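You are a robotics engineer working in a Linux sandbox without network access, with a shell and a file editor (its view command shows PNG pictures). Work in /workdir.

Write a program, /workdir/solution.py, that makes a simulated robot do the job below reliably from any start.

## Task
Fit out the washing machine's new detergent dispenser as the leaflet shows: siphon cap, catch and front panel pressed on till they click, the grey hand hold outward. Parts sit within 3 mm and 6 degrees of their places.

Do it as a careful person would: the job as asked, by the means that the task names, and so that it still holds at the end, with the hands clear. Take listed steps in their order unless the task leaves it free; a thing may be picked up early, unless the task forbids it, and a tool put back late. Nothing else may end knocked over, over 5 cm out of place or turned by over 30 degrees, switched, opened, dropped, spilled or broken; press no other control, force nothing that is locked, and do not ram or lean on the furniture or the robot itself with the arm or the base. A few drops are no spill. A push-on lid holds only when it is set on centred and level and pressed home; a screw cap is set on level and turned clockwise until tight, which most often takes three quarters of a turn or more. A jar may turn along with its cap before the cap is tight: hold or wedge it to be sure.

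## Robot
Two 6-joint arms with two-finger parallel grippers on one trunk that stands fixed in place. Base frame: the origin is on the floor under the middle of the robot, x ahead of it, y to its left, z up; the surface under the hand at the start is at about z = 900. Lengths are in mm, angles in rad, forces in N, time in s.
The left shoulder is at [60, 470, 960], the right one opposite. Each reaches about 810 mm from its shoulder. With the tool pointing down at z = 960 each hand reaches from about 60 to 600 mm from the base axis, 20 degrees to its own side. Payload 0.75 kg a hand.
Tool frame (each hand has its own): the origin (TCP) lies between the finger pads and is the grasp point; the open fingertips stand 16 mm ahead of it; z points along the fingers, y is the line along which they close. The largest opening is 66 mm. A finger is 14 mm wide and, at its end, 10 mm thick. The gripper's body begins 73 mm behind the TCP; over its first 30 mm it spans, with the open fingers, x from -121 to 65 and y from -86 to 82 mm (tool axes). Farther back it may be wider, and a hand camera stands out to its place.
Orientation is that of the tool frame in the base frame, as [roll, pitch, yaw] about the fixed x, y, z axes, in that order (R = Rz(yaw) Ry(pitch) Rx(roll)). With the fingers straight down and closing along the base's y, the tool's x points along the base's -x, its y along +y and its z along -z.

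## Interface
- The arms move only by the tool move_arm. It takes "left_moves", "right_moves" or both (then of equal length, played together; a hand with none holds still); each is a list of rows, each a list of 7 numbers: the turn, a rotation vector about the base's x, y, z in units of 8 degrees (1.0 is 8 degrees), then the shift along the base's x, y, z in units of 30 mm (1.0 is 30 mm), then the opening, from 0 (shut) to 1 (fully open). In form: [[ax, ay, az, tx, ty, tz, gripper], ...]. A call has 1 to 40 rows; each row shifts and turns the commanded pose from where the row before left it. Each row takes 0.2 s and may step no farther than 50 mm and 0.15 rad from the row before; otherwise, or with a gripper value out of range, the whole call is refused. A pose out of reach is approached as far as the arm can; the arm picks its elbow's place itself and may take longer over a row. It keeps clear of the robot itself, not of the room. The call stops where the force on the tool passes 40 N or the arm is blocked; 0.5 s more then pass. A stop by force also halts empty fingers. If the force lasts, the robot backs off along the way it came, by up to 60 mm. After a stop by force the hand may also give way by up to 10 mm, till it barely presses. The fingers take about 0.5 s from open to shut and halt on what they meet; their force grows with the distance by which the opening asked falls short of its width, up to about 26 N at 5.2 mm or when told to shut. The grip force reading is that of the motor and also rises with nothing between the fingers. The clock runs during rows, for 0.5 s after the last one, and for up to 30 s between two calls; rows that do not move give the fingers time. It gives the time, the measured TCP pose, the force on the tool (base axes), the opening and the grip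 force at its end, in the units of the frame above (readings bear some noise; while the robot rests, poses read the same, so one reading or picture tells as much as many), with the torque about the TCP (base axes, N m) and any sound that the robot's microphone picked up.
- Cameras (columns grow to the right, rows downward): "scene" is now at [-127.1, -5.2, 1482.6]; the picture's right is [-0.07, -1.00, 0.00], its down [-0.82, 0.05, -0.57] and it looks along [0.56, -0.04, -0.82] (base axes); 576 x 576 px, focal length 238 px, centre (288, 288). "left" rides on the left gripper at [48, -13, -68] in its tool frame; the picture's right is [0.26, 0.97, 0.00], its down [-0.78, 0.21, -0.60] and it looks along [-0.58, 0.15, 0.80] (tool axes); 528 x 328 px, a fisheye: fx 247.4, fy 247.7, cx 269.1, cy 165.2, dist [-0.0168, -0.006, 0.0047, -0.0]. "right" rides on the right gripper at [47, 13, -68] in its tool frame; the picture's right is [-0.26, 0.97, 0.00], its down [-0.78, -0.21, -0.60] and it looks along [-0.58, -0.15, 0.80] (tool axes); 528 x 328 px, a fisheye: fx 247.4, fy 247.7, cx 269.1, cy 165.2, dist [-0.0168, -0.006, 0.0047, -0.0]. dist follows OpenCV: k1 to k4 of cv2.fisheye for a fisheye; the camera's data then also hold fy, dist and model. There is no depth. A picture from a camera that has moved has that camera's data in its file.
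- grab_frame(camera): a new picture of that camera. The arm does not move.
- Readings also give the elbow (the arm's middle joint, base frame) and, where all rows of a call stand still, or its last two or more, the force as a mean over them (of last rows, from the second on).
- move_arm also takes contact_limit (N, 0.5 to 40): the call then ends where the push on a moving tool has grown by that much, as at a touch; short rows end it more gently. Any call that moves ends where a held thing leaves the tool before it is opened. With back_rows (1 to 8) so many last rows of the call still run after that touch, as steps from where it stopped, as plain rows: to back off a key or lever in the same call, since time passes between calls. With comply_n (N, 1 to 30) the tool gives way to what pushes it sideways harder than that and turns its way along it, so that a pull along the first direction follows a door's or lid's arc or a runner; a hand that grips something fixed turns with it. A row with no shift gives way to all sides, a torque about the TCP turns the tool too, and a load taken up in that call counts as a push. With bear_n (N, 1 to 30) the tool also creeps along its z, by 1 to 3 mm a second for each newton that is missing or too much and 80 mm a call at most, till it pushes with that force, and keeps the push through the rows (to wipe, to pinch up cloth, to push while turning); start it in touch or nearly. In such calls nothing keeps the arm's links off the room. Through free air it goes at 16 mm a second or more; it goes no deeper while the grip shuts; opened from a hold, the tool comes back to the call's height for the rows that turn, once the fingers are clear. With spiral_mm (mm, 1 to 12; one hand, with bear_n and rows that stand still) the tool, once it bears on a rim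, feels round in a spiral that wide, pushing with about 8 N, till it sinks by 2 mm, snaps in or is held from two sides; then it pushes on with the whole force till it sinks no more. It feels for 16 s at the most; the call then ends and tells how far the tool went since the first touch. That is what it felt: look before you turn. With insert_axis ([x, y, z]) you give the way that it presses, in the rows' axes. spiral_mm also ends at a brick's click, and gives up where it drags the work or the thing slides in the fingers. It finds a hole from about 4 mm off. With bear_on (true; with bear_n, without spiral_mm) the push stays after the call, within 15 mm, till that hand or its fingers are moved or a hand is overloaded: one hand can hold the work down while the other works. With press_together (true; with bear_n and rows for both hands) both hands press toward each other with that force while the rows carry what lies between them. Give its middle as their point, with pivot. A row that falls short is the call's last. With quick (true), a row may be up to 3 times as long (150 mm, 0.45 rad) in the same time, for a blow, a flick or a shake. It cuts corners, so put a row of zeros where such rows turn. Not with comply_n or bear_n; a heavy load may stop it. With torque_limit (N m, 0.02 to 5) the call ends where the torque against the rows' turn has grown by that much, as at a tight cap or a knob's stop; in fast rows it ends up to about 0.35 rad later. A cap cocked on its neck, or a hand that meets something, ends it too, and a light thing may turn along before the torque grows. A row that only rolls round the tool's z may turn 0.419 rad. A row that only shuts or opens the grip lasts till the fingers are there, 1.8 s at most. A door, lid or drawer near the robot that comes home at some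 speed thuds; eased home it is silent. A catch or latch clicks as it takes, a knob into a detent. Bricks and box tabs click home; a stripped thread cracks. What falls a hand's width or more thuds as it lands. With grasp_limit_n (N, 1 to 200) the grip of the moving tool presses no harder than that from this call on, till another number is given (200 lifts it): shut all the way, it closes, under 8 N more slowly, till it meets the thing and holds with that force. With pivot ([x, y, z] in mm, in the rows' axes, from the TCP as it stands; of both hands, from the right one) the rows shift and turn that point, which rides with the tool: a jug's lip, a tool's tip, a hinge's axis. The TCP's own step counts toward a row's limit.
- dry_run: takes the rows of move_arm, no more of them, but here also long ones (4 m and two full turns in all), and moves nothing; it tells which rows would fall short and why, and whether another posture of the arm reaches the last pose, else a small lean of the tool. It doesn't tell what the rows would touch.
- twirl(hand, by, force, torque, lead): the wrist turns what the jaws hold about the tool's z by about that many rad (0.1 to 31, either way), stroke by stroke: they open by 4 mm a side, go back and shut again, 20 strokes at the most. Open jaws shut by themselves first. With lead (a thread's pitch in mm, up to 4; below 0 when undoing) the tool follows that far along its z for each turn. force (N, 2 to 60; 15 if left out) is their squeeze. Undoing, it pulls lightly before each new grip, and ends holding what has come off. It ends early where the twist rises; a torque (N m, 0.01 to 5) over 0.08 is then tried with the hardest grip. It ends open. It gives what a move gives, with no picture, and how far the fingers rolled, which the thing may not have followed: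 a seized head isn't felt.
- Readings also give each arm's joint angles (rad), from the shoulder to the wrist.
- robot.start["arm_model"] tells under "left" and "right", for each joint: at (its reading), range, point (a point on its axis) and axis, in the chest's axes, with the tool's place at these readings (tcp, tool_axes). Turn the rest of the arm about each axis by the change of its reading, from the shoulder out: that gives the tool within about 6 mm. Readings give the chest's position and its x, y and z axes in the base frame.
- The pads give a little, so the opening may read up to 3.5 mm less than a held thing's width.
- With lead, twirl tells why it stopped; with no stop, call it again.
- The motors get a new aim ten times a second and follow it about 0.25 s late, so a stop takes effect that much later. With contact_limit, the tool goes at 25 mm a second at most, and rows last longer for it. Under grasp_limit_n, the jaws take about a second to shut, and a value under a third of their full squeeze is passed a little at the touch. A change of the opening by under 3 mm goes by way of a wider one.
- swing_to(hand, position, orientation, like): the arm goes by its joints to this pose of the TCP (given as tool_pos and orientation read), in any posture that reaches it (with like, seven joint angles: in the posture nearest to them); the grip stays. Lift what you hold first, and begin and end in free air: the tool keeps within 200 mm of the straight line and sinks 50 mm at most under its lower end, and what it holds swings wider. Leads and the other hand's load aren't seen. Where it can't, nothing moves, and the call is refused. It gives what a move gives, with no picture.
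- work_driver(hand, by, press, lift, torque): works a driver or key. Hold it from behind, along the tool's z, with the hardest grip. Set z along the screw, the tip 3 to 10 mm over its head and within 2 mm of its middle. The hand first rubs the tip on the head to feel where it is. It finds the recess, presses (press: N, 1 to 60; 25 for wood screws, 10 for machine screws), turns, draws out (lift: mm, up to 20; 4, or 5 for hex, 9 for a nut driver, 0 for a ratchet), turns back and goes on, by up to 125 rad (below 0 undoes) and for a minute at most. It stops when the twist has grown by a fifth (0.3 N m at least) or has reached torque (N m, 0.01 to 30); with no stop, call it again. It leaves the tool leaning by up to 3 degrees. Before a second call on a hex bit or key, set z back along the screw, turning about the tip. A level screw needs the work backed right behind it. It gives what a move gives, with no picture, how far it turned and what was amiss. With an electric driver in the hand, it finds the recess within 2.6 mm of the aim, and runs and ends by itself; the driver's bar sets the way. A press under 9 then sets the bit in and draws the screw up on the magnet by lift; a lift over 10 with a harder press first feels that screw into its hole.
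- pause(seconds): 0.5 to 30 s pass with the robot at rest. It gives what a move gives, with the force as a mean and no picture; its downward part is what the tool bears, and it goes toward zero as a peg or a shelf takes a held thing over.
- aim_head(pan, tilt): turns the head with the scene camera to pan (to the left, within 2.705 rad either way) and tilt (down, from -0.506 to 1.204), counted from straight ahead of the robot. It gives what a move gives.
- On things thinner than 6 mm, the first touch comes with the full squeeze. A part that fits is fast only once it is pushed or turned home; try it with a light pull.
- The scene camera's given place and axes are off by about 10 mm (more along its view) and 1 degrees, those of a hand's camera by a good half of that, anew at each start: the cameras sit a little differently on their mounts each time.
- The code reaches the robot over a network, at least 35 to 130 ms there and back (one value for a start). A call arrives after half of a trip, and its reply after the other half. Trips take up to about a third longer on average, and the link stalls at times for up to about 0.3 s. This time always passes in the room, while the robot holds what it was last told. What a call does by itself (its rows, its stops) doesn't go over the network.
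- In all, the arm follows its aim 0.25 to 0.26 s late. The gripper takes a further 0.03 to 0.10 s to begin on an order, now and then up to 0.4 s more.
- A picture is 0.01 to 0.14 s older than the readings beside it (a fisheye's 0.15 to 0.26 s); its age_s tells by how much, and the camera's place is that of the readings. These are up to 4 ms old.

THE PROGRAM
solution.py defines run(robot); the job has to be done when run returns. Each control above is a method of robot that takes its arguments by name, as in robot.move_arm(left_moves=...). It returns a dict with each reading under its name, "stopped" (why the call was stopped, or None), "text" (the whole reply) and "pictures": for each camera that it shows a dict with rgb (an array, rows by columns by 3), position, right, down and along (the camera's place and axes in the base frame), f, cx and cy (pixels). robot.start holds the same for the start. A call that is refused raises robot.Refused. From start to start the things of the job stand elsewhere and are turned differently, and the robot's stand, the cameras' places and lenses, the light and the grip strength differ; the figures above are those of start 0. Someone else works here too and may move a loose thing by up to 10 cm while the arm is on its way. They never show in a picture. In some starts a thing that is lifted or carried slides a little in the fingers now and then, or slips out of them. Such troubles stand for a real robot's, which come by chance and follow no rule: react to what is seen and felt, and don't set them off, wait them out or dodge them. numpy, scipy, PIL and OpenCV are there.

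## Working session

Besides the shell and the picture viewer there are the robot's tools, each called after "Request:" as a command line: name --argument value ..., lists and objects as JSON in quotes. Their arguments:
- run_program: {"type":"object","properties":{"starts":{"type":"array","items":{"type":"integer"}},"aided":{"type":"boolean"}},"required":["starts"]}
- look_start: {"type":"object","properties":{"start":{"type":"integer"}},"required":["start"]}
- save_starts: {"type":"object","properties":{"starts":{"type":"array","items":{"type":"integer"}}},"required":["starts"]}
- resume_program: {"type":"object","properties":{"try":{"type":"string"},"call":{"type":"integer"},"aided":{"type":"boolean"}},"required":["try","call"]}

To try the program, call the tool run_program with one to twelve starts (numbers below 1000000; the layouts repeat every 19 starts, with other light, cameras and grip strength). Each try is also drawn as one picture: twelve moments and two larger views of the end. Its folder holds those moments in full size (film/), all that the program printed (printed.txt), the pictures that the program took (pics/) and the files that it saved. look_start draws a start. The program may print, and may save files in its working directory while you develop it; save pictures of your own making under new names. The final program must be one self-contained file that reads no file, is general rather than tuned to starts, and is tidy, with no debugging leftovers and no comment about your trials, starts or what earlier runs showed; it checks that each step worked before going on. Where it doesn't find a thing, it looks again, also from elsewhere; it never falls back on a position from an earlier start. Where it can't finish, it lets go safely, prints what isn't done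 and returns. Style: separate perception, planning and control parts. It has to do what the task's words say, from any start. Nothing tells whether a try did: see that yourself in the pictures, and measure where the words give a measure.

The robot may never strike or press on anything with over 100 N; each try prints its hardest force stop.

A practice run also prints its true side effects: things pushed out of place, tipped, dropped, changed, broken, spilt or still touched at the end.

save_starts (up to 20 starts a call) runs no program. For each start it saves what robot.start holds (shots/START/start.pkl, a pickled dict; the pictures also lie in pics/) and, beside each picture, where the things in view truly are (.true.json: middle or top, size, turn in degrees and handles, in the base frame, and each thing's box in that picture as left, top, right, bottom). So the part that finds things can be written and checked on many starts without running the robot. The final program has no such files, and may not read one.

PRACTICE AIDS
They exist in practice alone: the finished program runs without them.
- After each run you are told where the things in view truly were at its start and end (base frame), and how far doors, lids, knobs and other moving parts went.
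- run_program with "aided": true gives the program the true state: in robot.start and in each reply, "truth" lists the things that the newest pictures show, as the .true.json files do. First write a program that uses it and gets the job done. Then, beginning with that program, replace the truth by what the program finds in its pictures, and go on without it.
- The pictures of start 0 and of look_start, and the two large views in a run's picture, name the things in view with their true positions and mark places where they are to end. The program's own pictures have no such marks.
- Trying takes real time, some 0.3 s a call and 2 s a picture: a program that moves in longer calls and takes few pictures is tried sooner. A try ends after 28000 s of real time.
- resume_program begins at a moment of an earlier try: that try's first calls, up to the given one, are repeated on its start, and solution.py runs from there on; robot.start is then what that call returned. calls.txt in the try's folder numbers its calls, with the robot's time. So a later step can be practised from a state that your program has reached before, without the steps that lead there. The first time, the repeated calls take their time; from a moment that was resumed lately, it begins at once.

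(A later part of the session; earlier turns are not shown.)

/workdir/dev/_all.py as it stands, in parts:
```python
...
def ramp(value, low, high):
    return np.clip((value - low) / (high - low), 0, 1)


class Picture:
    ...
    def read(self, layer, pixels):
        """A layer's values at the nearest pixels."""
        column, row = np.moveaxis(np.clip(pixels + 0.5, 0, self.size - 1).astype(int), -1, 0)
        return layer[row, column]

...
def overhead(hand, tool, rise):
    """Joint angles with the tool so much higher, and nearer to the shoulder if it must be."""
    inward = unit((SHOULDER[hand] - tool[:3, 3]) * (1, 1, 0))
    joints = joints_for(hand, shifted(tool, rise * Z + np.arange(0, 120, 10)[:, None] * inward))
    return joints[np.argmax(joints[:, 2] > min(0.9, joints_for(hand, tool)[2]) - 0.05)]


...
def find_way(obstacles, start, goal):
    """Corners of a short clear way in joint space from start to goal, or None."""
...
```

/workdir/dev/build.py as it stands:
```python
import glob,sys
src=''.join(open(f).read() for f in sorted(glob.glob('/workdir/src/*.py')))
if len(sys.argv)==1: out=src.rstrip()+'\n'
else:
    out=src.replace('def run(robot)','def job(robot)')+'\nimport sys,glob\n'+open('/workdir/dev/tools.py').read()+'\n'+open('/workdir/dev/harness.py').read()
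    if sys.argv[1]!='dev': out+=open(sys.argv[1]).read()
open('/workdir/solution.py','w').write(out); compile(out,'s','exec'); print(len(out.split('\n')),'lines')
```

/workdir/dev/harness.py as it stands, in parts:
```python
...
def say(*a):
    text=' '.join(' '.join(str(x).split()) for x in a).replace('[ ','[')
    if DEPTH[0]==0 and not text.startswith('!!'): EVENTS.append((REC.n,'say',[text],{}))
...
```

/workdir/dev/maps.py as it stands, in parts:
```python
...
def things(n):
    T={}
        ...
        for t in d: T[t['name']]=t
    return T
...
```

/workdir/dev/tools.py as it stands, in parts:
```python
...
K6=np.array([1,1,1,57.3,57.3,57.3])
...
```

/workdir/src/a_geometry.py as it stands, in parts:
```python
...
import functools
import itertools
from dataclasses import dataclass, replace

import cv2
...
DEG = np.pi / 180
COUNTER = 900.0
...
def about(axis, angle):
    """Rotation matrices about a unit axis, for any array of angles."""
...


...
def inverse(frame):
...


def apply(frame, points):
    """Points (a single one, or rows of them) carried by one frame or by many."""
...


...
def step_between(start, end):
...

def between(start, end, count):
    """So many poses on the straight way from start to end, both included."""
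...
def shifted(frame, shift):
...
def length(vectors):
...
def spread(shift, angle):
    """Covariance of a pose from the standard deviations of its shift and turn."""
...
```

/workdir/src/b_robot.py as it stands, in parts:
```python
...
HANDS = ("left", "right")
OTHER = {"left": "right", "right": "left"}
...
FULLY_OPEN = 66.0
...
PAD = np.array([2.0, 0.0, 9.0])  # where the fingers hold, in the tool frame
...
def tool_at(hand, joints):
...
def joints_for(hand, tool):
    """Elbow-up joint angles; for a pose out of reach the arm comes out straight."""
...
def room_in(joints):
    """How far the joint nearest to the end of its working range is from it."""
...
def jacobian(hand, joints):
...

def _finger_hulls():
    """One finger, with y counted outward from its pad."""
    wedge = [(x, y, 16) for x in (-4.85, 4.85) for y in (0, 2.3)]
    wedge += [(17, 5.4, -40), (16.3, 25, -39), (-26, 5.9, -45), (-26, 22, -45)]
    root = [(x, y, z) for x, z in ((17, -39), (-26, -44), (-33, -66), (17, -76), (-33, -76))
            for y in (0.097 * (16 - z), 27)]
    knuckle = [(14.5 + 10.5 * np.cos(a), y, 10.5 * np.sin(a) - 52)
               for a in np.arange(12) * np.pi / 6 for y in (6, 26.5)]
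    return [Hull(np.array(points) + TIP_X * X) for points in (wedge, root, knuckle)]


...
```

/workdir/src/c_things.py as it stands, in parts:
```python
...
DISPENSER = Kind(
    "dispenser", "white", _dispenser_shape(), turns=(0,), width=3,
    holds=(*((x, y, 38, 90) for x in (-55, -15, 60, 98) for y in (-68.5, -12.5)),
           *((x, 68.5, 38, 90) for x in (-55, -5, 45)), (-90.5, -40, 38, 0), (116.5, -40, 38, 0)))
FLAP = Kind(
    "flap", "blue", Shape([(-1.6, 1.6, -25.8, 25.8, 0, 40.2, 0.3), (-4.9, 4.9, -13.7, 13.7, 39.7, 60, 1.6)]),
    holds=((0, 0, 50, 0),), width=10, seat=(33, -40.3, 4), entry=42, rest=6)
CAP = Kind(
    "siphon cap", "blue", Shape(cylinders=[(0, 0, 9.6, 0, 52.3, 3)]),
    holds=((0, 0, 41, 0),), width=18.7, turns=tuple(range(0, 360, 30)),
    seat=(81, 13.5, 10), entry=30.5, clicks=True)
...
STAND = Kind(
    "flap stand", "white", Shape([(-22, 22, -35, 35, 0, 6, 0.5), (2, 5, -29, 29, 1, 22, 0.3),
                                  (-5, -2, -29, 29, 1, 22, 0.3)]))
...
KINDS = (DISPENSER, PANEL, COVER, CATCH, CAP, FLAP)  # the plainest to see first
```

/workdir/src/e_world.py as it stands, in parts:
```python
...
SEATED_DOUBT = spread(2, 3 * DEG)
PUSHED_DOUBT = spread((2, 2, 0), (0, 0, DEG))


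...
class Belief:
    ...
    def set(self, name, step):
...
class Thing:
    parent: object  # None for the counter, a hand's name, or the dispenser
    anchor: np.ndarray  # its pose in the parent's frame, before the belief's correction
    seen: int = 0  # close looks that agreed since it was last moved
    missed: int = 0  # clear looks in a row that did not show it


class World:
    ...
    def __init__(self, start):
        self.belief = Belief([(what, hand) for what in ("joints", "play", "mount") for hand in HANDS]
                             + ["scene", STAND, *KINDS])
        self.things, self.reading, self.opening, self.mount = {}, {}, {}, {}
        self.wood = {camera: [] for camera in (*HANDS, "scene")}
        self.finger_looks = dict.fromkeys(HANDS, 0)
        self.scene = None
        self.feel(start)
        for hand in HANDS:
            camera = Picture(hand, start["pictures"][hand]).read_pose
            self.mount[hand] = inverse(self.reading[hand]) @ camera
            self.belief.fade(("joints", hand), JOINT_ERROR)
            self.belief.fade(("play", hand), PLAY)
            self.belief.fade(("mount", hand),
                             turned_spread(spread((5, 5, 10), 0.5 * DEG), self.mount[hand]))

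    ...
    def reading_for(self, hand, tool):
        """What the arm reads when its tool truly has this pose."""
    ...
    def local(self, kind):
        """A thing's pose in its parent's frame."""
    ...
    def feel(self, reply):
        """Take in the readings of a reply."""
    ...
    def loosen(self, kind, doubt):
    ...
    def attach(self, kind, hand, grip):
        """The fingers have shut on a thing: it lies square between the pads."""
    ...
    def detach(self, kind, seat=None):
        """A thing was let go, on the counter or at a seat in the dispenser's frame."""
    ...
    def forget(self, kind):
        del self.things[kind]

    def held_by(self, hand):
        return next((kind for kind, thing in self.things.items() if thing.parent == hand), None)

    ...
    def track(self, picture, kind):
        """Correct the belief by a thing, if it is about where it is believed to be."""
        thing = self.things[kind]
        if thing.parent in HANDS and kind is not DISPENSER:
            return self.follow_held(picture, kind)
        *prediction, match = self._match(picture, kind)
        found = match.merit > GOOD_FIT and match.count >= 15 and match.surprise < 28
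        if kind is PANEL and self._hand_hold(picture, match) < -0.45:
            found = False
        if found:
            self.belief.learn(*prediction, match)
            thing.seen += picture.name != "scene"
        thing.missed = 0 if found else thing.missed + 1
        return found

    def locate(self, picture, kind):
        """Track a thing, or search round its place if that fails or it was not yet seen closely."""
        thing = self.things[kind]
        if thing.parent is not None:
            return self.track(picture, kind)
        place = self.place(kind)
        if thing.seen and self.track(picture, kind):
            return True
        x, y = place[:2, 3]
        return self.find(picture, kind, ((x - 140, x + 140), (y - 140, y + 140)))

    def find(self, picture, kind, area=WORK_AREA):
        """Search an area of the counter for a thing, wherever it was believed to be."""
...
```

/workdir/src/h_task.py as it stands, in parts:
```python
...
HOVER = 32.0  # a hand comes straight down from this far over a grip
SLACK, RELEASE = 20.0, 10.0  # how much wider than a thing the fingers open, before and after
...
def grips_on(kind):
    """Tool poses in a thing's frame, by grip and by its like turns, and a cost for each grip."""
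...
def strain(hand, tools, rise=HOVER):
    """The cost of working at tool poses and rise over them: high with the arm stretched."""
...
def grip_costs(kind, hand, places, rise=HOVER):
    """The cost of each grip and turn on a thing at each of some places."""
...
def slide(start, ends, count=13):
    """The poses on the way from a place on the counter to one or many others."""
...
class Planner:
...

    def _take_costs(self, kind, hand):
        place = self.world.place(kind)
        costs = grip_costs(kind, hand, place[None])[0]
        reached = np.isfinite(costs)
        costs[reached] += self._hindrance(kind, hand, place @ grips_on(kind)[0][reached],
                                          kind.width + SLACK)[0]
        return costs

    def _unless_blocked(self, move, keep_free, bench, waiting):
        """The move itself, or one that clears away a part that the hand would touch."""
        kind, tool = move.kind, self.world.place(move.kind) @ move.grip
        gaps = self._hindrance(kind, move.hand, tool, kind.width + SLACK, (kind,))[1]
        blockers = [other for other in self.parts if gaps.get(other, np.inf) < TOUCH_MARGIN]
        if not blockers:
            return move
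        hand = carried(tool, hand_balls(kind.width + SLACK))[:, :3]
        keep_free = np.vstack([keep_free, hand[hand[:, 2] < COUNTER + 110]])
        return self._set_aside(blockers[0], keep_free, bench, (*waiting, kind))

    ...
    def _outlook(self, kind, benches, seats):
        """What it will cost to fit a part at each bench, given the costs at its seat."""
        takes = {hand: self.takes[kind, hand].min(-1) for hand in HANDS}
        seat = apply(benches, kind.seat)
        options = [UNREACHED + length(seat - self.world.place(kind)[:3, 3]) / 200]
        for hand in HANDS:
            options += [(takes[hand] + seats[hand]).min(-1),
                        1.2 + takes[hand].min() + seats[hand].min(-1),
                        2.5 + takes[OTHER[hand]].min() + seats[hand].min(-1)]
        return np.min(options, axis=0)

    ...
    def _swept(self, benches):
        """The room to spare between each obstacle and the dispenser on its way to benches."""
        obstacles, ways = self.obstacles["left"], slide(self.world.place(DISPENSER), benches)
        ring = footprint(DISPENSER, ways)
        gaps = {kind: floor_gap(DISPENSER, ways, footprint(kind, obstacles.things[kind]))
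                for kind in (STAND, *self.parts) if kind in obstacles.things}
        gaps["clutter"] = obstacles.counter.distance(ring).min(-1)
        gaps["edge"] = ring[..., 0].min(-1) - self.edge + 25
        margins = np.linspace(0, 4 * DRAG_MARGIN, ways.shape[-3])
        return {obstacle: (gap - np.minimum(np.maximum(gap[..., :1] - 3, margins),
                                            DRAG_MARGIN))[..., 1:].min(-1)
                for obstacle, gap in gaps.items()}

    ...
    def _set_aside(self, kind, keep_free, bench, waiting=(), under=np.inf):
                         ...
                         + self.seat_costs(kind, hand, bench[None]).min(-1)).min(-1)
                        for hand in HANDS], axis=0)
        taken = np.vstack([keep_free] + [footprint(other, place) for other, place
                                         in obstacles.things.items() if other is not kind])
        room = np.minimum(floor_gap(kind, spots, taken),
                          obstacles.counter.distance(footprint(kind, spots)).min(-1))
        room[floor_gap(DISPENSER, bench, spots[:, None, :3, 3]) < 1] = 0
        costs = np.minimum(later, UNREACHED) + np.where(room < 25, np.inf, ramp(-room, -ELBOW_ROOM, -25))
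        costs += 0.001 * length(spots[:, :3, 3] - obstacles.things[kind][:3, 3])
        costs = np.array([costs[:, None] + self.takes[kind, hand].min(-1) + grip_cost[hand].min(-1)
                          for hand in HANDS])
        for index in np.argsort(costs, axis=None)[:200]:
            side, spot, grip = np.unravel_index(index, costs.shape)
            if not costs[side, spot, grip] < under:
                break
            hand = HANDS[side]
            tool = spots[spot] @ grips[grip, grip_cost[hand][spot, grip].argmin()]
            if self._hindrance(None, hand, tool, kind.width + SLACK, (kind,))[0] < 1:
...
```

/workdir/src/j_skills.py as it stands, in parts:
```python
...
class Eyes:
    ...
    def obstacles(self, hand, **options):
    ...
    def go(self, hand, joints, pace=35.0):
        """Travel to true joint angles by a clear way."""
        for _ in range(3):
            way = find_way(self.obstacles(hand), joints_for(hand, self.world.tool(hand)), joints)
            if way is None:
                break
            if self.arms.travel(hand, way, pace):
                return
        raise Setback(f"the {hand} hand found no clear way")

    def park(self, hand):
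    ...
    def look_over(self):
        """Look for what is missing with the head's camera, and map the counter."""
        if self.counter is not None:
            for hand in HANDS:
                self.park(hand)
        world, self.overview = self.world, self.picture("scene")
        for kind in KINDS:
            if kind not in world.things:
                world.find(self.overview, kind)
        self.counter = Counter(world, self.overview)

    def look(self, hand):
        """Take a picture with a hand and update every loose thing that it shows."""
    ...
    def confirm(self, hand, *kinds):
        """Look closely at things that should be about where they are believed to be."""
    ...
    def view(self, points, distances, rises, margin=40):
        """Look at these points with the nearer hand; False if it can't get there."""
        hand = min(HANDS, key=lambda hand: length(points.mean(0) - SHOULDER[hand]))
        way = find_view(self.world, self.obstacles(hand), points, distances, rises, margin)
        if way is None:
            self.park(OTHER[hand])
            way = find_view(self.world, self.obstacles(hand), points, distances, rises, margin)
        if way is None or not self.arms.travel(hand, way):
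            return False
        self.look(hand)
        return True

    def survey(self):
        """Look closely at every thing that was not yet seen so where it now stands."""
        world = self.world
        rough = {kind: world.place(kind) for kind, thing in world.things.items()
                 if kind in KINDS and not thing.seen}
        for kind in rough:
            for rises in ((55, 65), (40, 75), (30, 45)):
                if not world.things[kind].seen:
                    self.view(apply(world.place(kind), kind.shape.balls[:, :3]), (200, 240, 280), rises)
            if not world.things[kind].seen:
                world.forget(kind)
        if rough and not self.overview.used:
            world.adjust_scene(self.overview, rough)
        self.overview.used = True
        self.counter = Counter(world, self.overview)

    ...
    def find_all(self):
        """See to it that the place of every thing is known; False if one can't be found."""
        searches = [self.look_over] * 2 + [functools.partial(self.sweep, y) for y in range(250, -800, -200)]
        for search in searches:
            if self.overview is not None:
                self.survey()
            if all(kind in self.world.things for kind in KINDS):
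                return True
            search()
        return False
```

```bash
cd /workdir && cat > src/i_arms.py <<'E'
# =============================================================================
# Control: the arms
# =============================================================================
FRICTION = np.array([2.6, 17.5, 6.3, 2.1, 3.1, 3.7]) * 1e-3  # how far each joint trails its command
DEAD_BAND = np.array([1, 4, 2.5, 2, 2, 5]) * 1e-3  # a joint that is off by less is left alone
STIFFNESS = np.array([60, 135, 230, 20, 45, 10]) * 1e3  # N mm for each rad
MOST_SAG = 0.05
ROW_SHIFT, ROW_TURN, MOST_ROWS = 30.0, 8 * DEG, 40


class Setback(Exception):
    """A step did not go as planned; the job goes on from a fresh look."""


class Arms:
    """Moves the soft arms, commanding each joint ahead by what its friction will hold back."""

    def __init__(self, robot, world):
        self.robot, self.world = robot, world
        self.command = dict(world.reading)
        self.sag = {hand: np.zeros(6) for hand in HANDS}
        self.grip = {hand: min(1.0, world.opening[hand] / FULLY_OPEN) for hand in HANDS}
        self.latched = False  # the last that was heard of a part was its click, not a pop

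    def joints(self, hand):
        return joints_for(hand, self.world.reading[hand])

    def has_lost(self, hand):
        """Whether the fingers have shut further than the thing that they held allows."""
        kind = self.world.held_by(hand)
        return kind is not None and self.grip[hand] == 0 and self.world.opening[hand] < kind.width / 2

    def _call(self, hand, steps):
        rows = [[*map(float, np.r_[step[3:] / ROW_TURN, step[:3] / ROW_SHIFT]), self.grip[hand]]
                for step in steps]
        reply = self.reply = self.robot.move_arm(**{f"{hand}_moves": rows})
        self.world.feel(reply)
        for sound in re.findall(r"snap|click|pop", "".join(re.findall(r"heard:.*", reply["text"]))):
            self.latched = sound != "pop"
        went = not reply["stopped"] and "out of reach" not in reply["text"]
        self.command[hand] = (functools.reduce(nudged, steps, self.command[hand]) if went
                              else tool_at(hand, self.joints(hand) + self.sag[hand]))
        if self.has_lost(hand):
            raise Setback(f"the {self.world.held_by(hand)} has slipped out")
        return went

    def drive(self, hand, aims, pace):
        """Command these joint angles in turn, at so many mm a row; False if it was stopped."""
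        start, steps = joints_for(hand, self.command[hand]), []
        for aim in aims:
            tools = tool_at(hand, np.linspace(start, aim, 9))
            longest = np.max([(length(step[:3]) / pace, length(step[3:]) / min(0.13, pace / 150))
                              for step in map(step_between, tools, tools[1:])])
            tools = tool_at(hand, np.linspace(start, aim, 2 + int(8 * longest)))
            steps += map(step_between, tools, tools[1:])
            start = aim
        steps.append(np.zeros(6))
        return all(self._call(hand, steps[first:first + MOST_ROWS])
                   for first in range(0, len(steps), MOST_ROWS))

    def follow(self, hand, way, pace=35.0, free=True):
        """Go through joint angles, given as the arm reads them. In free air, what the arm
        then misses is put down to its sag."""
        start = now = self.joints(hand)
        if room_in(np.array(way)).min() < min(room_in(start), 0) - 0.15:
            raise Setback(f"the {hand} hand can't reach there")
        sag, aims = self.sag[hand], []
        lead = np.clip(joints_for(hand, self.command[hand]) - now - sag, -FRICTION, FRICTION)
        for joints in way:
            goes = np.abs(joints - now) > DEAD_BAND
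            lead = np.where(goes, FRICTION * np.sign(joints - now), lead)
            now = np.where(goes, joints, now)
            aims.append(now + lead + sag)
        if not self.drive(hand, aims, pace):
            raise Setback(f"the {hand} hand was stopped")
        if free:
            missed = (now - self.joints(hand)) * (now != start)
            share = 0.3 + 0.7 * ramp(np.abs(missed), 0.005, 0.015)
            self.sag[hand] = np.clip(sag + share * missed, -MOST_SAG, MOST_SAG)

    def travel(self, hand, way, pace=35.0):
        """Go along a planned way of true joint angles."""
        self.follow(hand, way[1:] - self.world.belief["joints", hand], pace)

    def move(self, hand, tools, pace=15.0, free=True):
        """Bring the tool truly through these poses, on straight lines."""
        start, way = self.world.tool(hand), []
        for tool in tools:
            way += list(between(start, tool, 2 + int(length(tool[:3, 3] - start[:3, 3]) / 20))[1:])
            start = tool
        self.follow(hand, [joints_for(hand, self.world.reading_for(hand, tool)) for tool in way],
                    pace, free)

    def rise(self, hand, height):
        self.move(hand, [shifted(self.world.tool(hand), height * Z)], pace=8.0)

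    def miss(self, hand, goal, point=PAD):
        """How far a point that rides with the tool is from its goal, sideways and in height,
        and by what angle the tool is off."""
        tool = self.world.tool(hand)
        shift = apply(tool, point) - apply(goal, point)
        return length(shift[:2]), abs(shift[2]), length(step_between(goal, tool)[3:])

    def settle(self, hand, goal, sideways, height, point=PAD, tries=8):
        """Move to a pose and correct till the tool rests there; False if it stays well off."""
        for _ in range(tries):
            if np.less(self.miss(hand, goal, point), (sideways, height, DEG)).all():
                return True
            self.move(hand, [goal], pace=10.0)
        return np.less(self.miss(hand, goal, point), (sideways + 2.5, height + 2, 2 * DEG)).all()

    def nod(self, hand, rise):
        """Raise or lower the tool by the shoulder alone. Friction holds the other joints
        still, so it strays less than in any other move, and it meets things softly."""
        step = nod_step(hand, self.world.tool(hand), rise)
        aim = self.joints(hand) + self.sag[hand] + step + FRICTION * np.sign(step)
        if not self.drive(hand, [aim], pace=6.0):
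            raise Setback(f"the {hand} hand was stopped")

    def push(self, hand, force):
        """Command each joint so far beyond where it is that the tool pushes down with this
        force; False if it was stopped."""
        joints = self.joints(hand)
        bend = -force * jacobian(hand, joints)[2] / STIFFNESS
        lead = bend + FRICTION * np.tanh(bend / FRICTION)
        return self.drive(hand, [joints + self.sag[hand] + lead], pace=8.0)

    def open_to(self, hand, opening):
        self.grip[hand] = float(np.clip(opening / FULLY_OPEN, 0, 1))
        self._call(hand, [np.zeros(6)] * 3)


E
cat > src/k_hands.py <<'E'
# =============================================================================
# Control: handling
# =============================================================================
# Where to aim beside the seat at each try: a spiral, from its middle outward.
ENTRY_AIMS = [0.55 * np.sqrt(count) * about(Z, 2.4 * count)[:, 0] for count in range(24)]
ENTRY_HOVER, ENTRY_DEPTH = 4.5, 9.0  # over and under the rim of a part's guides
PRESSES = (7, 11, 15, 20, 25)
LIGHT_PUSH = 2.5
SAFE_HEIGHT = COUNTER + 110


class Hands:
    """Takes things, and draws them along, sets them down or fits them."""

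    def __init__(self, world, arms, eyes):
        self.world, self.arms, self.eyes = world, arms, eyes

    def carry_out(self, move):
        hand, kind = move.hand, move.kind
        self.eyes.park(OTHER[hand])
        try:
            if self.world.held_by(hand) is not kind:
                self.take(move)
                if kind is not DISPENSER:
                    self.arms.rise(hand, HOVER)
                    self.eyes.confirm(hand, kind)
            (self.drag if kind is DISPENSER else self.fit if move.fits else self.set_down)(move)
        except Setback as setback:
            say('setback', setback)
            self.get_clear(move)
            raise

    def get_clear(self, move):
        """After a setback, raise the hand. It keeps hold of a part, unless that is in its guides."""
        world, arms, hand, kind = self.world, self.arms, move.hand, move.kind
        if arms.has_lost(hand):
            world.forget(kind)
        if world.held_by(hand) is None:
            arms.open_to(hand, kind.width + SLACK)
        elif kind is DISPENSER or move.fits and self._has_entered(move):
            self.let_go(move)
        tool = world.tool(hand)
        rise = SAFE_HEIGHT - tool[2, 3]
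        if rise > 0:
            arms.travel(hand, np.array([overhead(hand, tool, height)
                                        for height in (0, min(HOVER, rise), rise)]), pace=15.0)

    def take(self, move):
        """Come down on a thing, looking at it on the way, and shut the fingers on it."""
        world, arms, hand, kind = self.world, self.arms, move.hand, move.kind
        planned = tool = world.place(kind) @ move.grip
        arms.open_to(hand, kind.width + SLACK)
        for rise in (75, HOVER):
            self.eyes.go(hand, overhead(hand, tool, rise))
            self.eyes.confirm(hand, kind)
            tool = world.place(kind) @ move.grip
            if length(step_between(planned, tool) * (1, 1, 1, 100, 100, 100)) > 35:
                raise Setback(f"the {kind} has been moved")
        arms.settle(hand, shifted(tool, 20 * Z), sideways=2.0, height=4.0)
        self.grasp(move)

    def grasp(self, move):
        world, arms, hand, kind = self.world, self.arms, move.hand, move.kind
        if not arms.settle(hand, world.place(kind) @ move.grip, sideways=1.4, height=1.6):
            raise Setback(f"the hand did not get to the {kind}")
        self.eyes.confirm(hand, kind)
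        arms.open_to(hand, 0)
        say('closed', world.opening[hand], arms.reply[f'{hand}_gripper_force'])
        if abs(world.opening[hand] + 0.7 - kind.width) > min(3, kind.width / 2):
            world.things[kind].seen = 0
            raise Setback(f"the fingers did not close on the {kind}")
        world.attach(kind, hand, move.grip)

    def let_go(self, move):
        """Open the fingers, still pushing lightly so that they lift nothing, and rise."""
        hand, arms = move.hand, self.arms
        arms.push(hand, LIGHT_PUSH if move.fits else 0)
        arms.open_to(hand, move.kind.width + RELEASE)
        self.world.detach(move.kind, move.goal if move.fits else None)
        arms.rise(hand, HOVER)

    def drag(self, move):
        world, hand = self.world, move.hand
        way = slide(world.place(DISPENSER), move.goal)
        tools = shifted(way @ inverse(world.local(DISPENSER)), -1.5 * Z)
        self.arms.move(hand, tools[1:], pace=12.0, free=False)
        self.let_go(move)
        self.eyes.confirm(hand, DISPENSER)

    def set_down(self, move):
        world, hand, kind = self.world, move.hand, move.kind
        self.eyes.go(hand, overhead(hand, move.goal @ inverse(world.local(kind)), HOVER), pace=25.0)
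        self.eyes.confirm(hand, kind)
        tool = move.goal @ inverse(world.local(kind))
        self.arms.settle(hand, shifted(tool, 8 * Z), sideways=3.0, height=2.5)
        self.arms.nod(hand, COUNTER - 4 - world.place(kind)[2, 3])
        self.let_go(move)
        self.eyes.confirm(hand, kind)

    # ---- Fitting
    def _over_seat(self, move, rise):
        """The tool's pose with the held part so far over its seat."""
        return (self.world.place(DISPENSER) @ shifted(move.goal, rise * Z)
                @ inverse(self.world.local(move.kind)))

    def _off_seat(self, move):
        """How far the part is from its seat: sideways, in height and by what angle."""
        world = self.world
        step = step_between(world.place(DISPENSER) @ move.goal, world.place(move.kind))
        return length(step[:2]), step[2], length(step[3:5] if move.kind is CAP else step[3:])

    def _has_entered(self, move):
        aside, over, _ = self._off_seat(move)
        return aside < 10 and over < move.kind.entry - 0.65 * ENTRY_DEPTH

    def tell(self, move, what):
        world = self.world
        e = step_between(move.goal, inverse(world.place(DISPENSER)) @ world.place(move.kind)) * K6
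        say(what, e, 'F', np.array(self.arms.reply[f'{move.hand}_contact_force']), world.opening[move.hand])

    def fit(self, move):
        hand, kind = move.hand, move.kind
        self.eyes.go(hand, overhead(hand, self._over_seat(move, kind.entry), 35), pace=25.0)
        self.eyes.confirm(hand, kind, DISPENSER)
        if strain(hand, self._over_seat(move, 0), kind.entry + 14) == np.inf:
            raise Setback(f"the {kind} can't reach its seat as it is held")
        self.arms.settle(hand, self._over_seat(move, kind.entry + 14), sideways=3.0, height=3.0)
        if not any(self.enter(move, aim) for aim in ENTRY_AIMS):
            raise Setback(f"the {kind} does not go in")
        for again in range(3):
            if again:
                self.grasp(move)
            self.press_home(move)
            self.let_go(move)
            if self.sits_right(move):
                return
        raise Setback(f"the {kind} does not sit right")

    def enter(self, move, aim):
        """Bring the part just over its guides and lower it into them. If it stops on their
        rim, lift it off again and give False."""
        world, arms, hand, kind = self.world, self.arms, move.hand, move.kind
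        for looks in range(5):
            self.eyes.confirm(hand, kind, DISPENSER)
            level = shifted(self._over_seat(move, kind.entry - 2), aim)
            hover = tool_at(hand, joints_for(hand, level) + nod_step(hand, level, ENTRY_HOVER + 2))
            foot = world.local(kind)[:3, 3]
            if np.less(arms.miss(hand, hover, foot), (1.0 + 0.1 * looks, 2.5, DEG)).all():
                break
            arms.settle(hand, hover, sideways=0.8, height=2.0, point=foot)
        self.tell(move, 'aligned')
        arms.nod(hand, kind.entry - ENTRY_DEPTH - self._off_seat(move)[1])
        self.tell(move, f'IN {kind}' if self._has_entered(move) else f'JAM {kind}')
        world.loosen(DISPENSER, TOUCHED_DOUBT)
        if self._has_entered(move):
            return True
        arms.nod(hand, kind.entry + ENTRY_HOVER - self._off_seat(move)[1])
        return False

    def press_home(self, move):
        """Slide the part down its guides, and push harder and harder till it is home."""
        world, arms, hand, kind = self.world, self.arms, move.hand, move.kind
        arms.latched = False
        aside = (world.place(kind) - world.place(DISPENSER) @ move.goal)[:3, 3] * (1, 1, 0)
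        arms.move(hand, [shifted(self._over_seat(move, -2), aside)], pace=4.0, free=False)
        self.tell(move, 'down')
        for force in PRESSES if kind.clicks else PRESSES[:2]:
            home = arms.latched if kind.clicks else self._off_seat(move)[1] < 1.5
            if home or not arms.push(hand, force):
                break
            self.tell(move, f'push {force}')

    def sits_right(self, move):
        """Whether the part that was let go is seen in its seat, and has clicked if it must."""
        self.eyes.confirm(move.hand, DISPENSER, move.kind)
        self.tell(move, f'SEATED {move.kind} {self.arms.latched}')
        aside, over, angle = self._off_seat(move)
        if move.kind.clicks:
            return self.arms.latched
        return aside < 3 and over < 3 and angle < 5 * DEG


E
python3 - <<'E'
import re
def sub(f,a,b):
    s=open(f).read(); assert a in s,(f,a); open(f,'w').write(s.replace(a,b))
sub('src/a_geometry.py','import itertools\nfrom dataclasses import dataclass, replace','import itertools\nimport re\nfrom dataclasses import dataclass')
sub('src/b_robot.py','def _finger_hulls():','''def nod_step(hand, tool, rise):
    """The change of the joint angles by which the shoulder alone raises the tool so much."""
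    return np.eye(6)[1] * rise / jacobian(hand, joints_for(hand, tool))[2, 1]


def _finger_hulls():''')
sub('src/c_things.py','''    holds=(*((x, y, 38, 90) for x in (-55, -15, 60, 98) for y in (-68.5, -12.5)),
''','''    holds=(*((x, -68.5, 38, 90) for x in (-55, -15, 60, 98)), (60, -12.5, 38, 90), (98, -12.5, 38, 90),
''')
sub('src/e_world.py','PUSHED_DOUBT = spread((2, 2, 0), (0, 0, DEG))\n','PUSHED_DOUBT = spread((2.5, 2.5, 0), (0, 0, 1.5 * DEG))\nTOUCHED_DOUBT = PUSHED_DOUBT / 8\n')
sub('src/e_world.py','''    missed: int = 0  # clear looks in a row that did not show it
''','')
sub('src/e_world.py','''        thing.missed = 0 if found else thing.missed + 1
''','')
sub('src/e_world.py','''        self.wood = {camera''','''        self.lost = set(KINDS)  # what has to be searched for
        self.wood = {camera''')
sub('src/e_world.py','''        del self.things[kind]
''','''        """A thing is not where it was. It is kept in mind only for what sits in it."""
        self.lost.add(kind)
        if self.held_by(kind) is None:
            del self.things[kind]
''')
sub('src/e_world.py','''    def held_by(self, hand):
        return next((kind for kind, thing in self.things.items() if thing.parent == hand), None)''','''    def held_by(self, holder):
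        return next((kind for kind, thing in self.things.items() if thing.parent == holder), None)''')
sub('src/e_world.py','''        if top:
            self.track(picture, kind)''','''        if top:
            self.lost.discard(kind)
            self.track(picture, kind)''')
sub('src/j_skills.py','''        for _ in range(3):
            way = find_way(self.obstacles(hand), joints_for(hand, self.world.tool(hand)), joints)
            if way is None:
                break
            if self.arms.travel(hand, way, pace):
                return
        raise Setback(f"the {hand} hand found no clear way")
''','''        way = find_way(self.obstacles(hand), joints_for(hand, self.world.tool(hand)), joints)
        if way is None:
            raise Setback(f"the {hand} hand found no clear way")
        self.arms.travel(hand, way, pace)
''')
sub('src/j_skills.py','''            if kind not in world.things:
                world.find(self.overview, kind)''','''            if kind in world.lost:
                world.find(self.overview, kind)''')
sub('src/j_skills.py','''            if kind not in world.things:
                world.find(picture, kind)''','''            if kind in world.lost:
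                world.find(picture, kind)''')
sub('src/j_skills.py','''        if way is None or not self.arms.travel(hand, way):
            return False
        self.look(hand)
        return True
''','''        if way is not None:
            self.arms.travel(hand, way)
            self.look(hand)
''')
sub('src/j_skills.py','"""Look at these points with the nearer hand; False if it can\'t get there."""','"""Look at these points with the nearer hand, if it can get there."""')
sub('src/j_skills.py','if kind in KINDS and not thing.seen}','if kind in KINDS and kind not in world.lost and not (thing.seen or thing.parent)}')
sub('src/j_skills.py','if all(kind in self.world.things for kind in KINDS):','if not self.world.lost:')
# planner with a part in hand
sub('src/h_task.py','''    def _take_costs(self, kind, hand):
        place = self.world.place(kind)
        costs = grip_costs(kind, hand, place[None])[0]
''','''    def _take_costs(self, kind, hand):
        """The cost of each grip and turn; a hand that holds something has only the one it has."""
        world, grips = self.world, grips_on(kind)[0]
        if world.things[kind].parent in HANDS or world.held_by(hand):
            apart = np.abs(grips @ world.local(kind) - np.eye(4))[..., :3, :3].sum((-1, -2))
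            return np.where((apart == apart.min()) & (world.held_by(hand) is kind), 0, np.inf)
        place = world.place(kind)
        costs = grip_costs(kind, hand, place[None])[0]
''')
sub('src/h_task.py','''        if not blockers:
            return move
        hand =''','''        if not blockers or self.world.held_by(move.hand):
            return move
        hand =''')
sub('src/h_task.py','''            options += [(takes[hand] + seats[hand]).min(-1),
                        1.2 + takes[hand].min() + seats[hand].min(-1),
                        2.5 + takes[OTHER[hand]].min() + seats[hand].min(-1)]
''','''            options.append((takes[hand] + seats[hand]).min(-1))
            if kind is not FLAP:
                options += [1.2 + takes[hand].min() + seats[hand].min(-1),
                            2.5 + takes[OTHER[hand]].min() + seats[hand].min(-1)]
''')
sub('src/h_task.py','''                for kind in (STAND, *self.parts) if kind in obstacles.things}''','''                for kind in (STAND, *self.parts) if self.world.things[kind].parent is None}''')
sub('src/h_task.py',"obstacles.things[kind][:3, 3])\n        costs = np.array","self.world.place(kind)[:3, 3])\n        costs = np.array")
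E
python3 dev/build.py dev
```

```text
2093 lines
```

Request:
run_program --starts '[0,22]' --aided true

```text
start 0: the program ran to its end; ended at 42 s after 10 calls; force stops 0; side effects: none; picture: runs/018_start0/film.png
truly, at the start (base frame, mm): white detergent dispenser middle [466.0, 134.0, 925.0], turned -81.0 degrees; blue liquid flap middle [387.0, -419.0, 936.0], turned -62.0 degrees; purple softener cover middle [465.0, -284.0, 914.0], turned -147.0 degrees; blue siphon cap middle [472.0, -160.0, 926.0], turned -77.0 degrees; green release catch middle [366.0, -334.0, 911.0], turned -116.0 degrees; dispenser front panel middle [343.0, -120.0, 934.0], turned -158.0 degrees; leaflet middle [405.0, 531.0, 1033.0], turned -89.0 degrees; spare mop pad middle [615.0, 547.0, 905.0]; flap stand middle [387.0, -420.0, 911.0], turned -62.0 degrees; oven mode dial middle [249.0, -360.0, 798.0], turned to 0.0 degrees (shut 0.0, open 270.0); floor spray bottle trigger middle [632.0, 197.0, 1114.0], turned to -0.0 degrees (shut 0.0, open 20.0); floor spray bottle head middle [639.0, 167.0, 1036.0], turned -78.0 degrees; floor spray bottle middle [640.0, 160.0, 1003.0], turned -78.0 degrees; sponge middle [630.0, -370.0, 916.0]
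truly, at the end (base frame, mm): white detergent dispenser middle [466.0, 134.0, 925.0], turned -81.0 degrees; blue liquid flap middle [387.0, -419.0, 936.0], turned -62.0 degrees; purple softener cover middle [465.0, -284.0, 914.0], turned -147.0 degrees; blue siphon cap middle [472.0, -160.0, 926.0], turned -77.0 degrees; green release catch middle [366.0, -334.0, 911.0], turned -116.0 degrees; dispenser front panel middle [343.0, -120.0, 934.0], turned -158.0 degrees; flap stand middle [387.0, -420.0, 911.0], turned -62.0 degrees; floor spray bottle trigger middle [632.0, 197.0, 1114.0], turned to -0.0 degrees (shut 0.0, open 20.0); sponge middle [630.0, -370.0, 916.0]; floor spray bottle head middle [639.0, 167.0, 1036.0], turned -78.0 degrees; floor spray bottle middle [640.0, 160.0, 1003.0], turned -78.0 degrees; microfibre cloth middle [700.0, -130.0, 906.0]; oven mode dial middle [249.0, -360.0, 798.0], turned to 0.0 degrees (shut 0.0, open 270.0); top drawer middle [506.0, 35.0, 772.0], slid to 0.0 (shut 0.0, open 475.0); leaflet middle [405.0, 531.0, 1033.0], turned -89.0 degrees; teaspoon middle [615.0, -660.0, 907.0], turned 82.0 degrees
truly, parts that move: oven mode dial turns from 0 (shut) to 270 (open) degrees: 0 at the start, 0 to 0 on the way, 0 at the end; floor spray bottle trigger turns from 0 (shut) to 20 (open) degrees: -0 at the start, -0 to -0 on the way, -0 at the end; oven temperature dial turns from 0 (shut) to 260 (open) degrees: 0 at the start, 0 to 0 on the way, 0 at the end; top drawer slides from 0 (shut) to 475 (open) mm: 0 at the start, 0 to 0 on the way, 0 at the end
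Setback: the left hand found no clear way.
Setback: the left hand found no clear way.
Setback: the left hand found no clear way.
Setback: the left hand found no clear way.
Setback: the left hand found no clear way.
Setback: the left hand found no clear way.
Setback: the left hand found no clear way.
Setback: the left hand found no clear way.
Setback: the left hand found no clear way.
Setback: the left hand found no clear way.
Setback: the left hand found no clear way.
Setback: the left hand found no clear way.
Setback: the left hand found no clear way.
Setback: the left hand found no clear way.
Setback: the left hand found no clear way.
Setback: the left hand found no clear way.
Setback: the left hand found no clear way.
Setback: the left hand found no clear way.
Setback: the left hand found no clear way.
Setback: the left hand found no clear way.
Setback: the left hand found no clear way.
Setback: the left hand found no clear way.
Setback: the left hand found no clear way.
Setback: the left hand found no clear way.
Setback: the left hand found no clear way.
Setback: the left hand found no clear way.
Setback: the left hand found no clear way.
Setback: the left hand found no clear way.
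Setback: the left hand found no clear way.
Setback: the left hand found no clear way.
    ~~~~~~~~~^^^^^^  File "solution.py", line 1681, in park    self.go(hand, goal)    ~~~~~~~^^^^^^^^^^^^  File "solution.py", line 1675, in go    raise Setback(f"the {hand} hand found no clear way")<run_path>.Setback: the left hand found no clear way
cpu 72

start 22: the program ran to its end; ended at 383 s after 251 calls; force stops 0; side effects: none; picture: runs/018_start22/film.png
truly, at the start (base frame, mm): white detergent dispenser middle [461.0, 250.0, 925.0], turned -100.0 degrees; blue liquid flap middle [399.0, -390.0, 936.0], turned -118.0 degrees; purple softener cover middle [422.0, -278.0, 914.0], turned 83.0 degrees; blue siphon cap middle [325.0, -92.0, 926.0], turned -84.0 degrees; green release catch middle [380.0, -202.0, 911.0], turned -105.0 degrees; dispenser front panel middle [407.0, 0.0, 934.0], turned -116.0 degrees; floor spray bottle head middle [639.0, 217.0, 1036.0], turned -78.0 degrees; flap stand middle [399.0, -390.0, 911.0], turned -118.0 degrees; oven mode dial middle [249.0, -310.0, 798.0], turned to 0.0 degrees (shut 0.0, open 270.0); floor spray bottle trigger middle [632.0, 247.0, 1114.0], turned to -0.0 degrees (shut 0.0, open 20.0); floor spray bottle middle [640.0, 210.0, 1003.0], turned -78.0 degrees; top drawer middle [506.0, 85.0, 772.0], slid to 0.0 (shut 0.0, open 475.0)
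truly, at the end (base frame, mm): white detergent dispenser middle [389.0, -35.0, 925.0], turned -105.0 degrees; blue liquid flap middle [341.0, -57.0, 934.0], turned -105.0 degrees; purple softener cover middle [409.0, -6.0, 948.0], turned 75.0 degrees; blue siphon cap middle [381.0, -117.0, 936.0], turned 159.0 degrees; green release catch middle [418.0, -134.0, 951.0], turned -105.0 degrees; dispenser front panel middle [418.0, 73.0, 940.0], turned -105.0 degrees; leaflet middle [422.0, 612.0, 1033.0], turned -92.0 degrees; flap stand middle [397.0, -391.0, 911.0], turned -118.0 degrees; oven temperature dial middle [249.0, -650.0, 798.0], turned to 0.0 degrees (shut 0.0, open 260.0); oven mode dial middle [249.0, -310.0, 798.0], turned to 0.0 degrees (shut 0.0, open 270.0)
truly, parts that move: oven mode dial turns from 0 (shut) to 270 (open) degrees: 0 at the start, 0 to 0 on the way, 0 at the end; floor spray bottle trigger turns from 0 (shut) to 20 (open) degrees: -0 at the start, -0 to -0 on the way, -0 at the end; top drawer slides from 0 (shut) to 475 (open) mm: 0 at the start, 0 to 0 on the way, 0 at the end; oven temperature dial turns from 0 (shut) to 260 (open) degrees: 0 at the start, 0 to 0 on the way, 0 at the end; second drawer slides from 0 (shut) to 475 (open) mm: 0 at the start, 0 to 0 on the way, 0 at the end
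All parts are fitted.
cpu 69
```

```bash
cd /workdir; ls; ls src dev runs | head -120; wc -l src/*.py
```

```text
dev
old
pics
runs
shots
solution.py
src
start0
view
dev:
_all.py
ba.py
ba2.py
bench.sh
build.py
c1.py
core.py
crop.py
d1.py
d2.py
d3.py
d4.py
dfit.pkl
disp_ba2.pkl
disp_views.pkl
f1.py
f2.py
f3.py
g1.py
g10.py
g11.py
g12.py
g13.py
g14.py
g2.py
g3.py
g4.py
g5.py
g6.py
g7.py
g8.py
g9.py
geo0.py
harness.py
job1.py
job1r.py
job2r.py
job3.py
job4.py
job5.py
job6.py
job7.py
job8.py
job9.py
k1.py
k2.py
m1.py
m2.py
m3.py
m4.py
m5.py
m6.py
maps.py
p1.py
p2.py
par.sh
parts.py
poses.pkl
rel.py
replay.py
runs1.txt
s1.py
sheet.py
summ.py
sv.py
t1.py
t2.py
tab.py
tools.py
v1.py
vis0.py
xlib.py
xparts.py
z1.py

runs:
002_start1
003_start0
004_start6
005_start3
006_start0
006_start5
007_start0
007_start1
007_start10
007_start11
007_start13
007_start14
007_start17
007_start18
007_start2
007_start5
007_start7
007_start9
008_start1
009_start20
009_start36
010_start1
011_start29
011_start8
012_start1
013_start1
014_start0
014_start1
015_start0
016_start0
017_start0
018_start0
018_start22

src:
a_geometry.py
b_robot.py
c_things.py
d_pictures.py
e_world.py
f_counter.py
g_motion.py
h_task.py
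  254 src/a_geometry.py
  131 src/b_robot.py
   63 src/c_things.py
  254 src/d_pictures.py
  349 src/e_world.py
   45 src/f_counter.py
  136 src/g_motion.py
  290 src/h_task.py
  132 src/i_arms.py
  110 src/j_skills.py
  182 src/k_hands.py
   30 src/l_job.py
 1976 total
```

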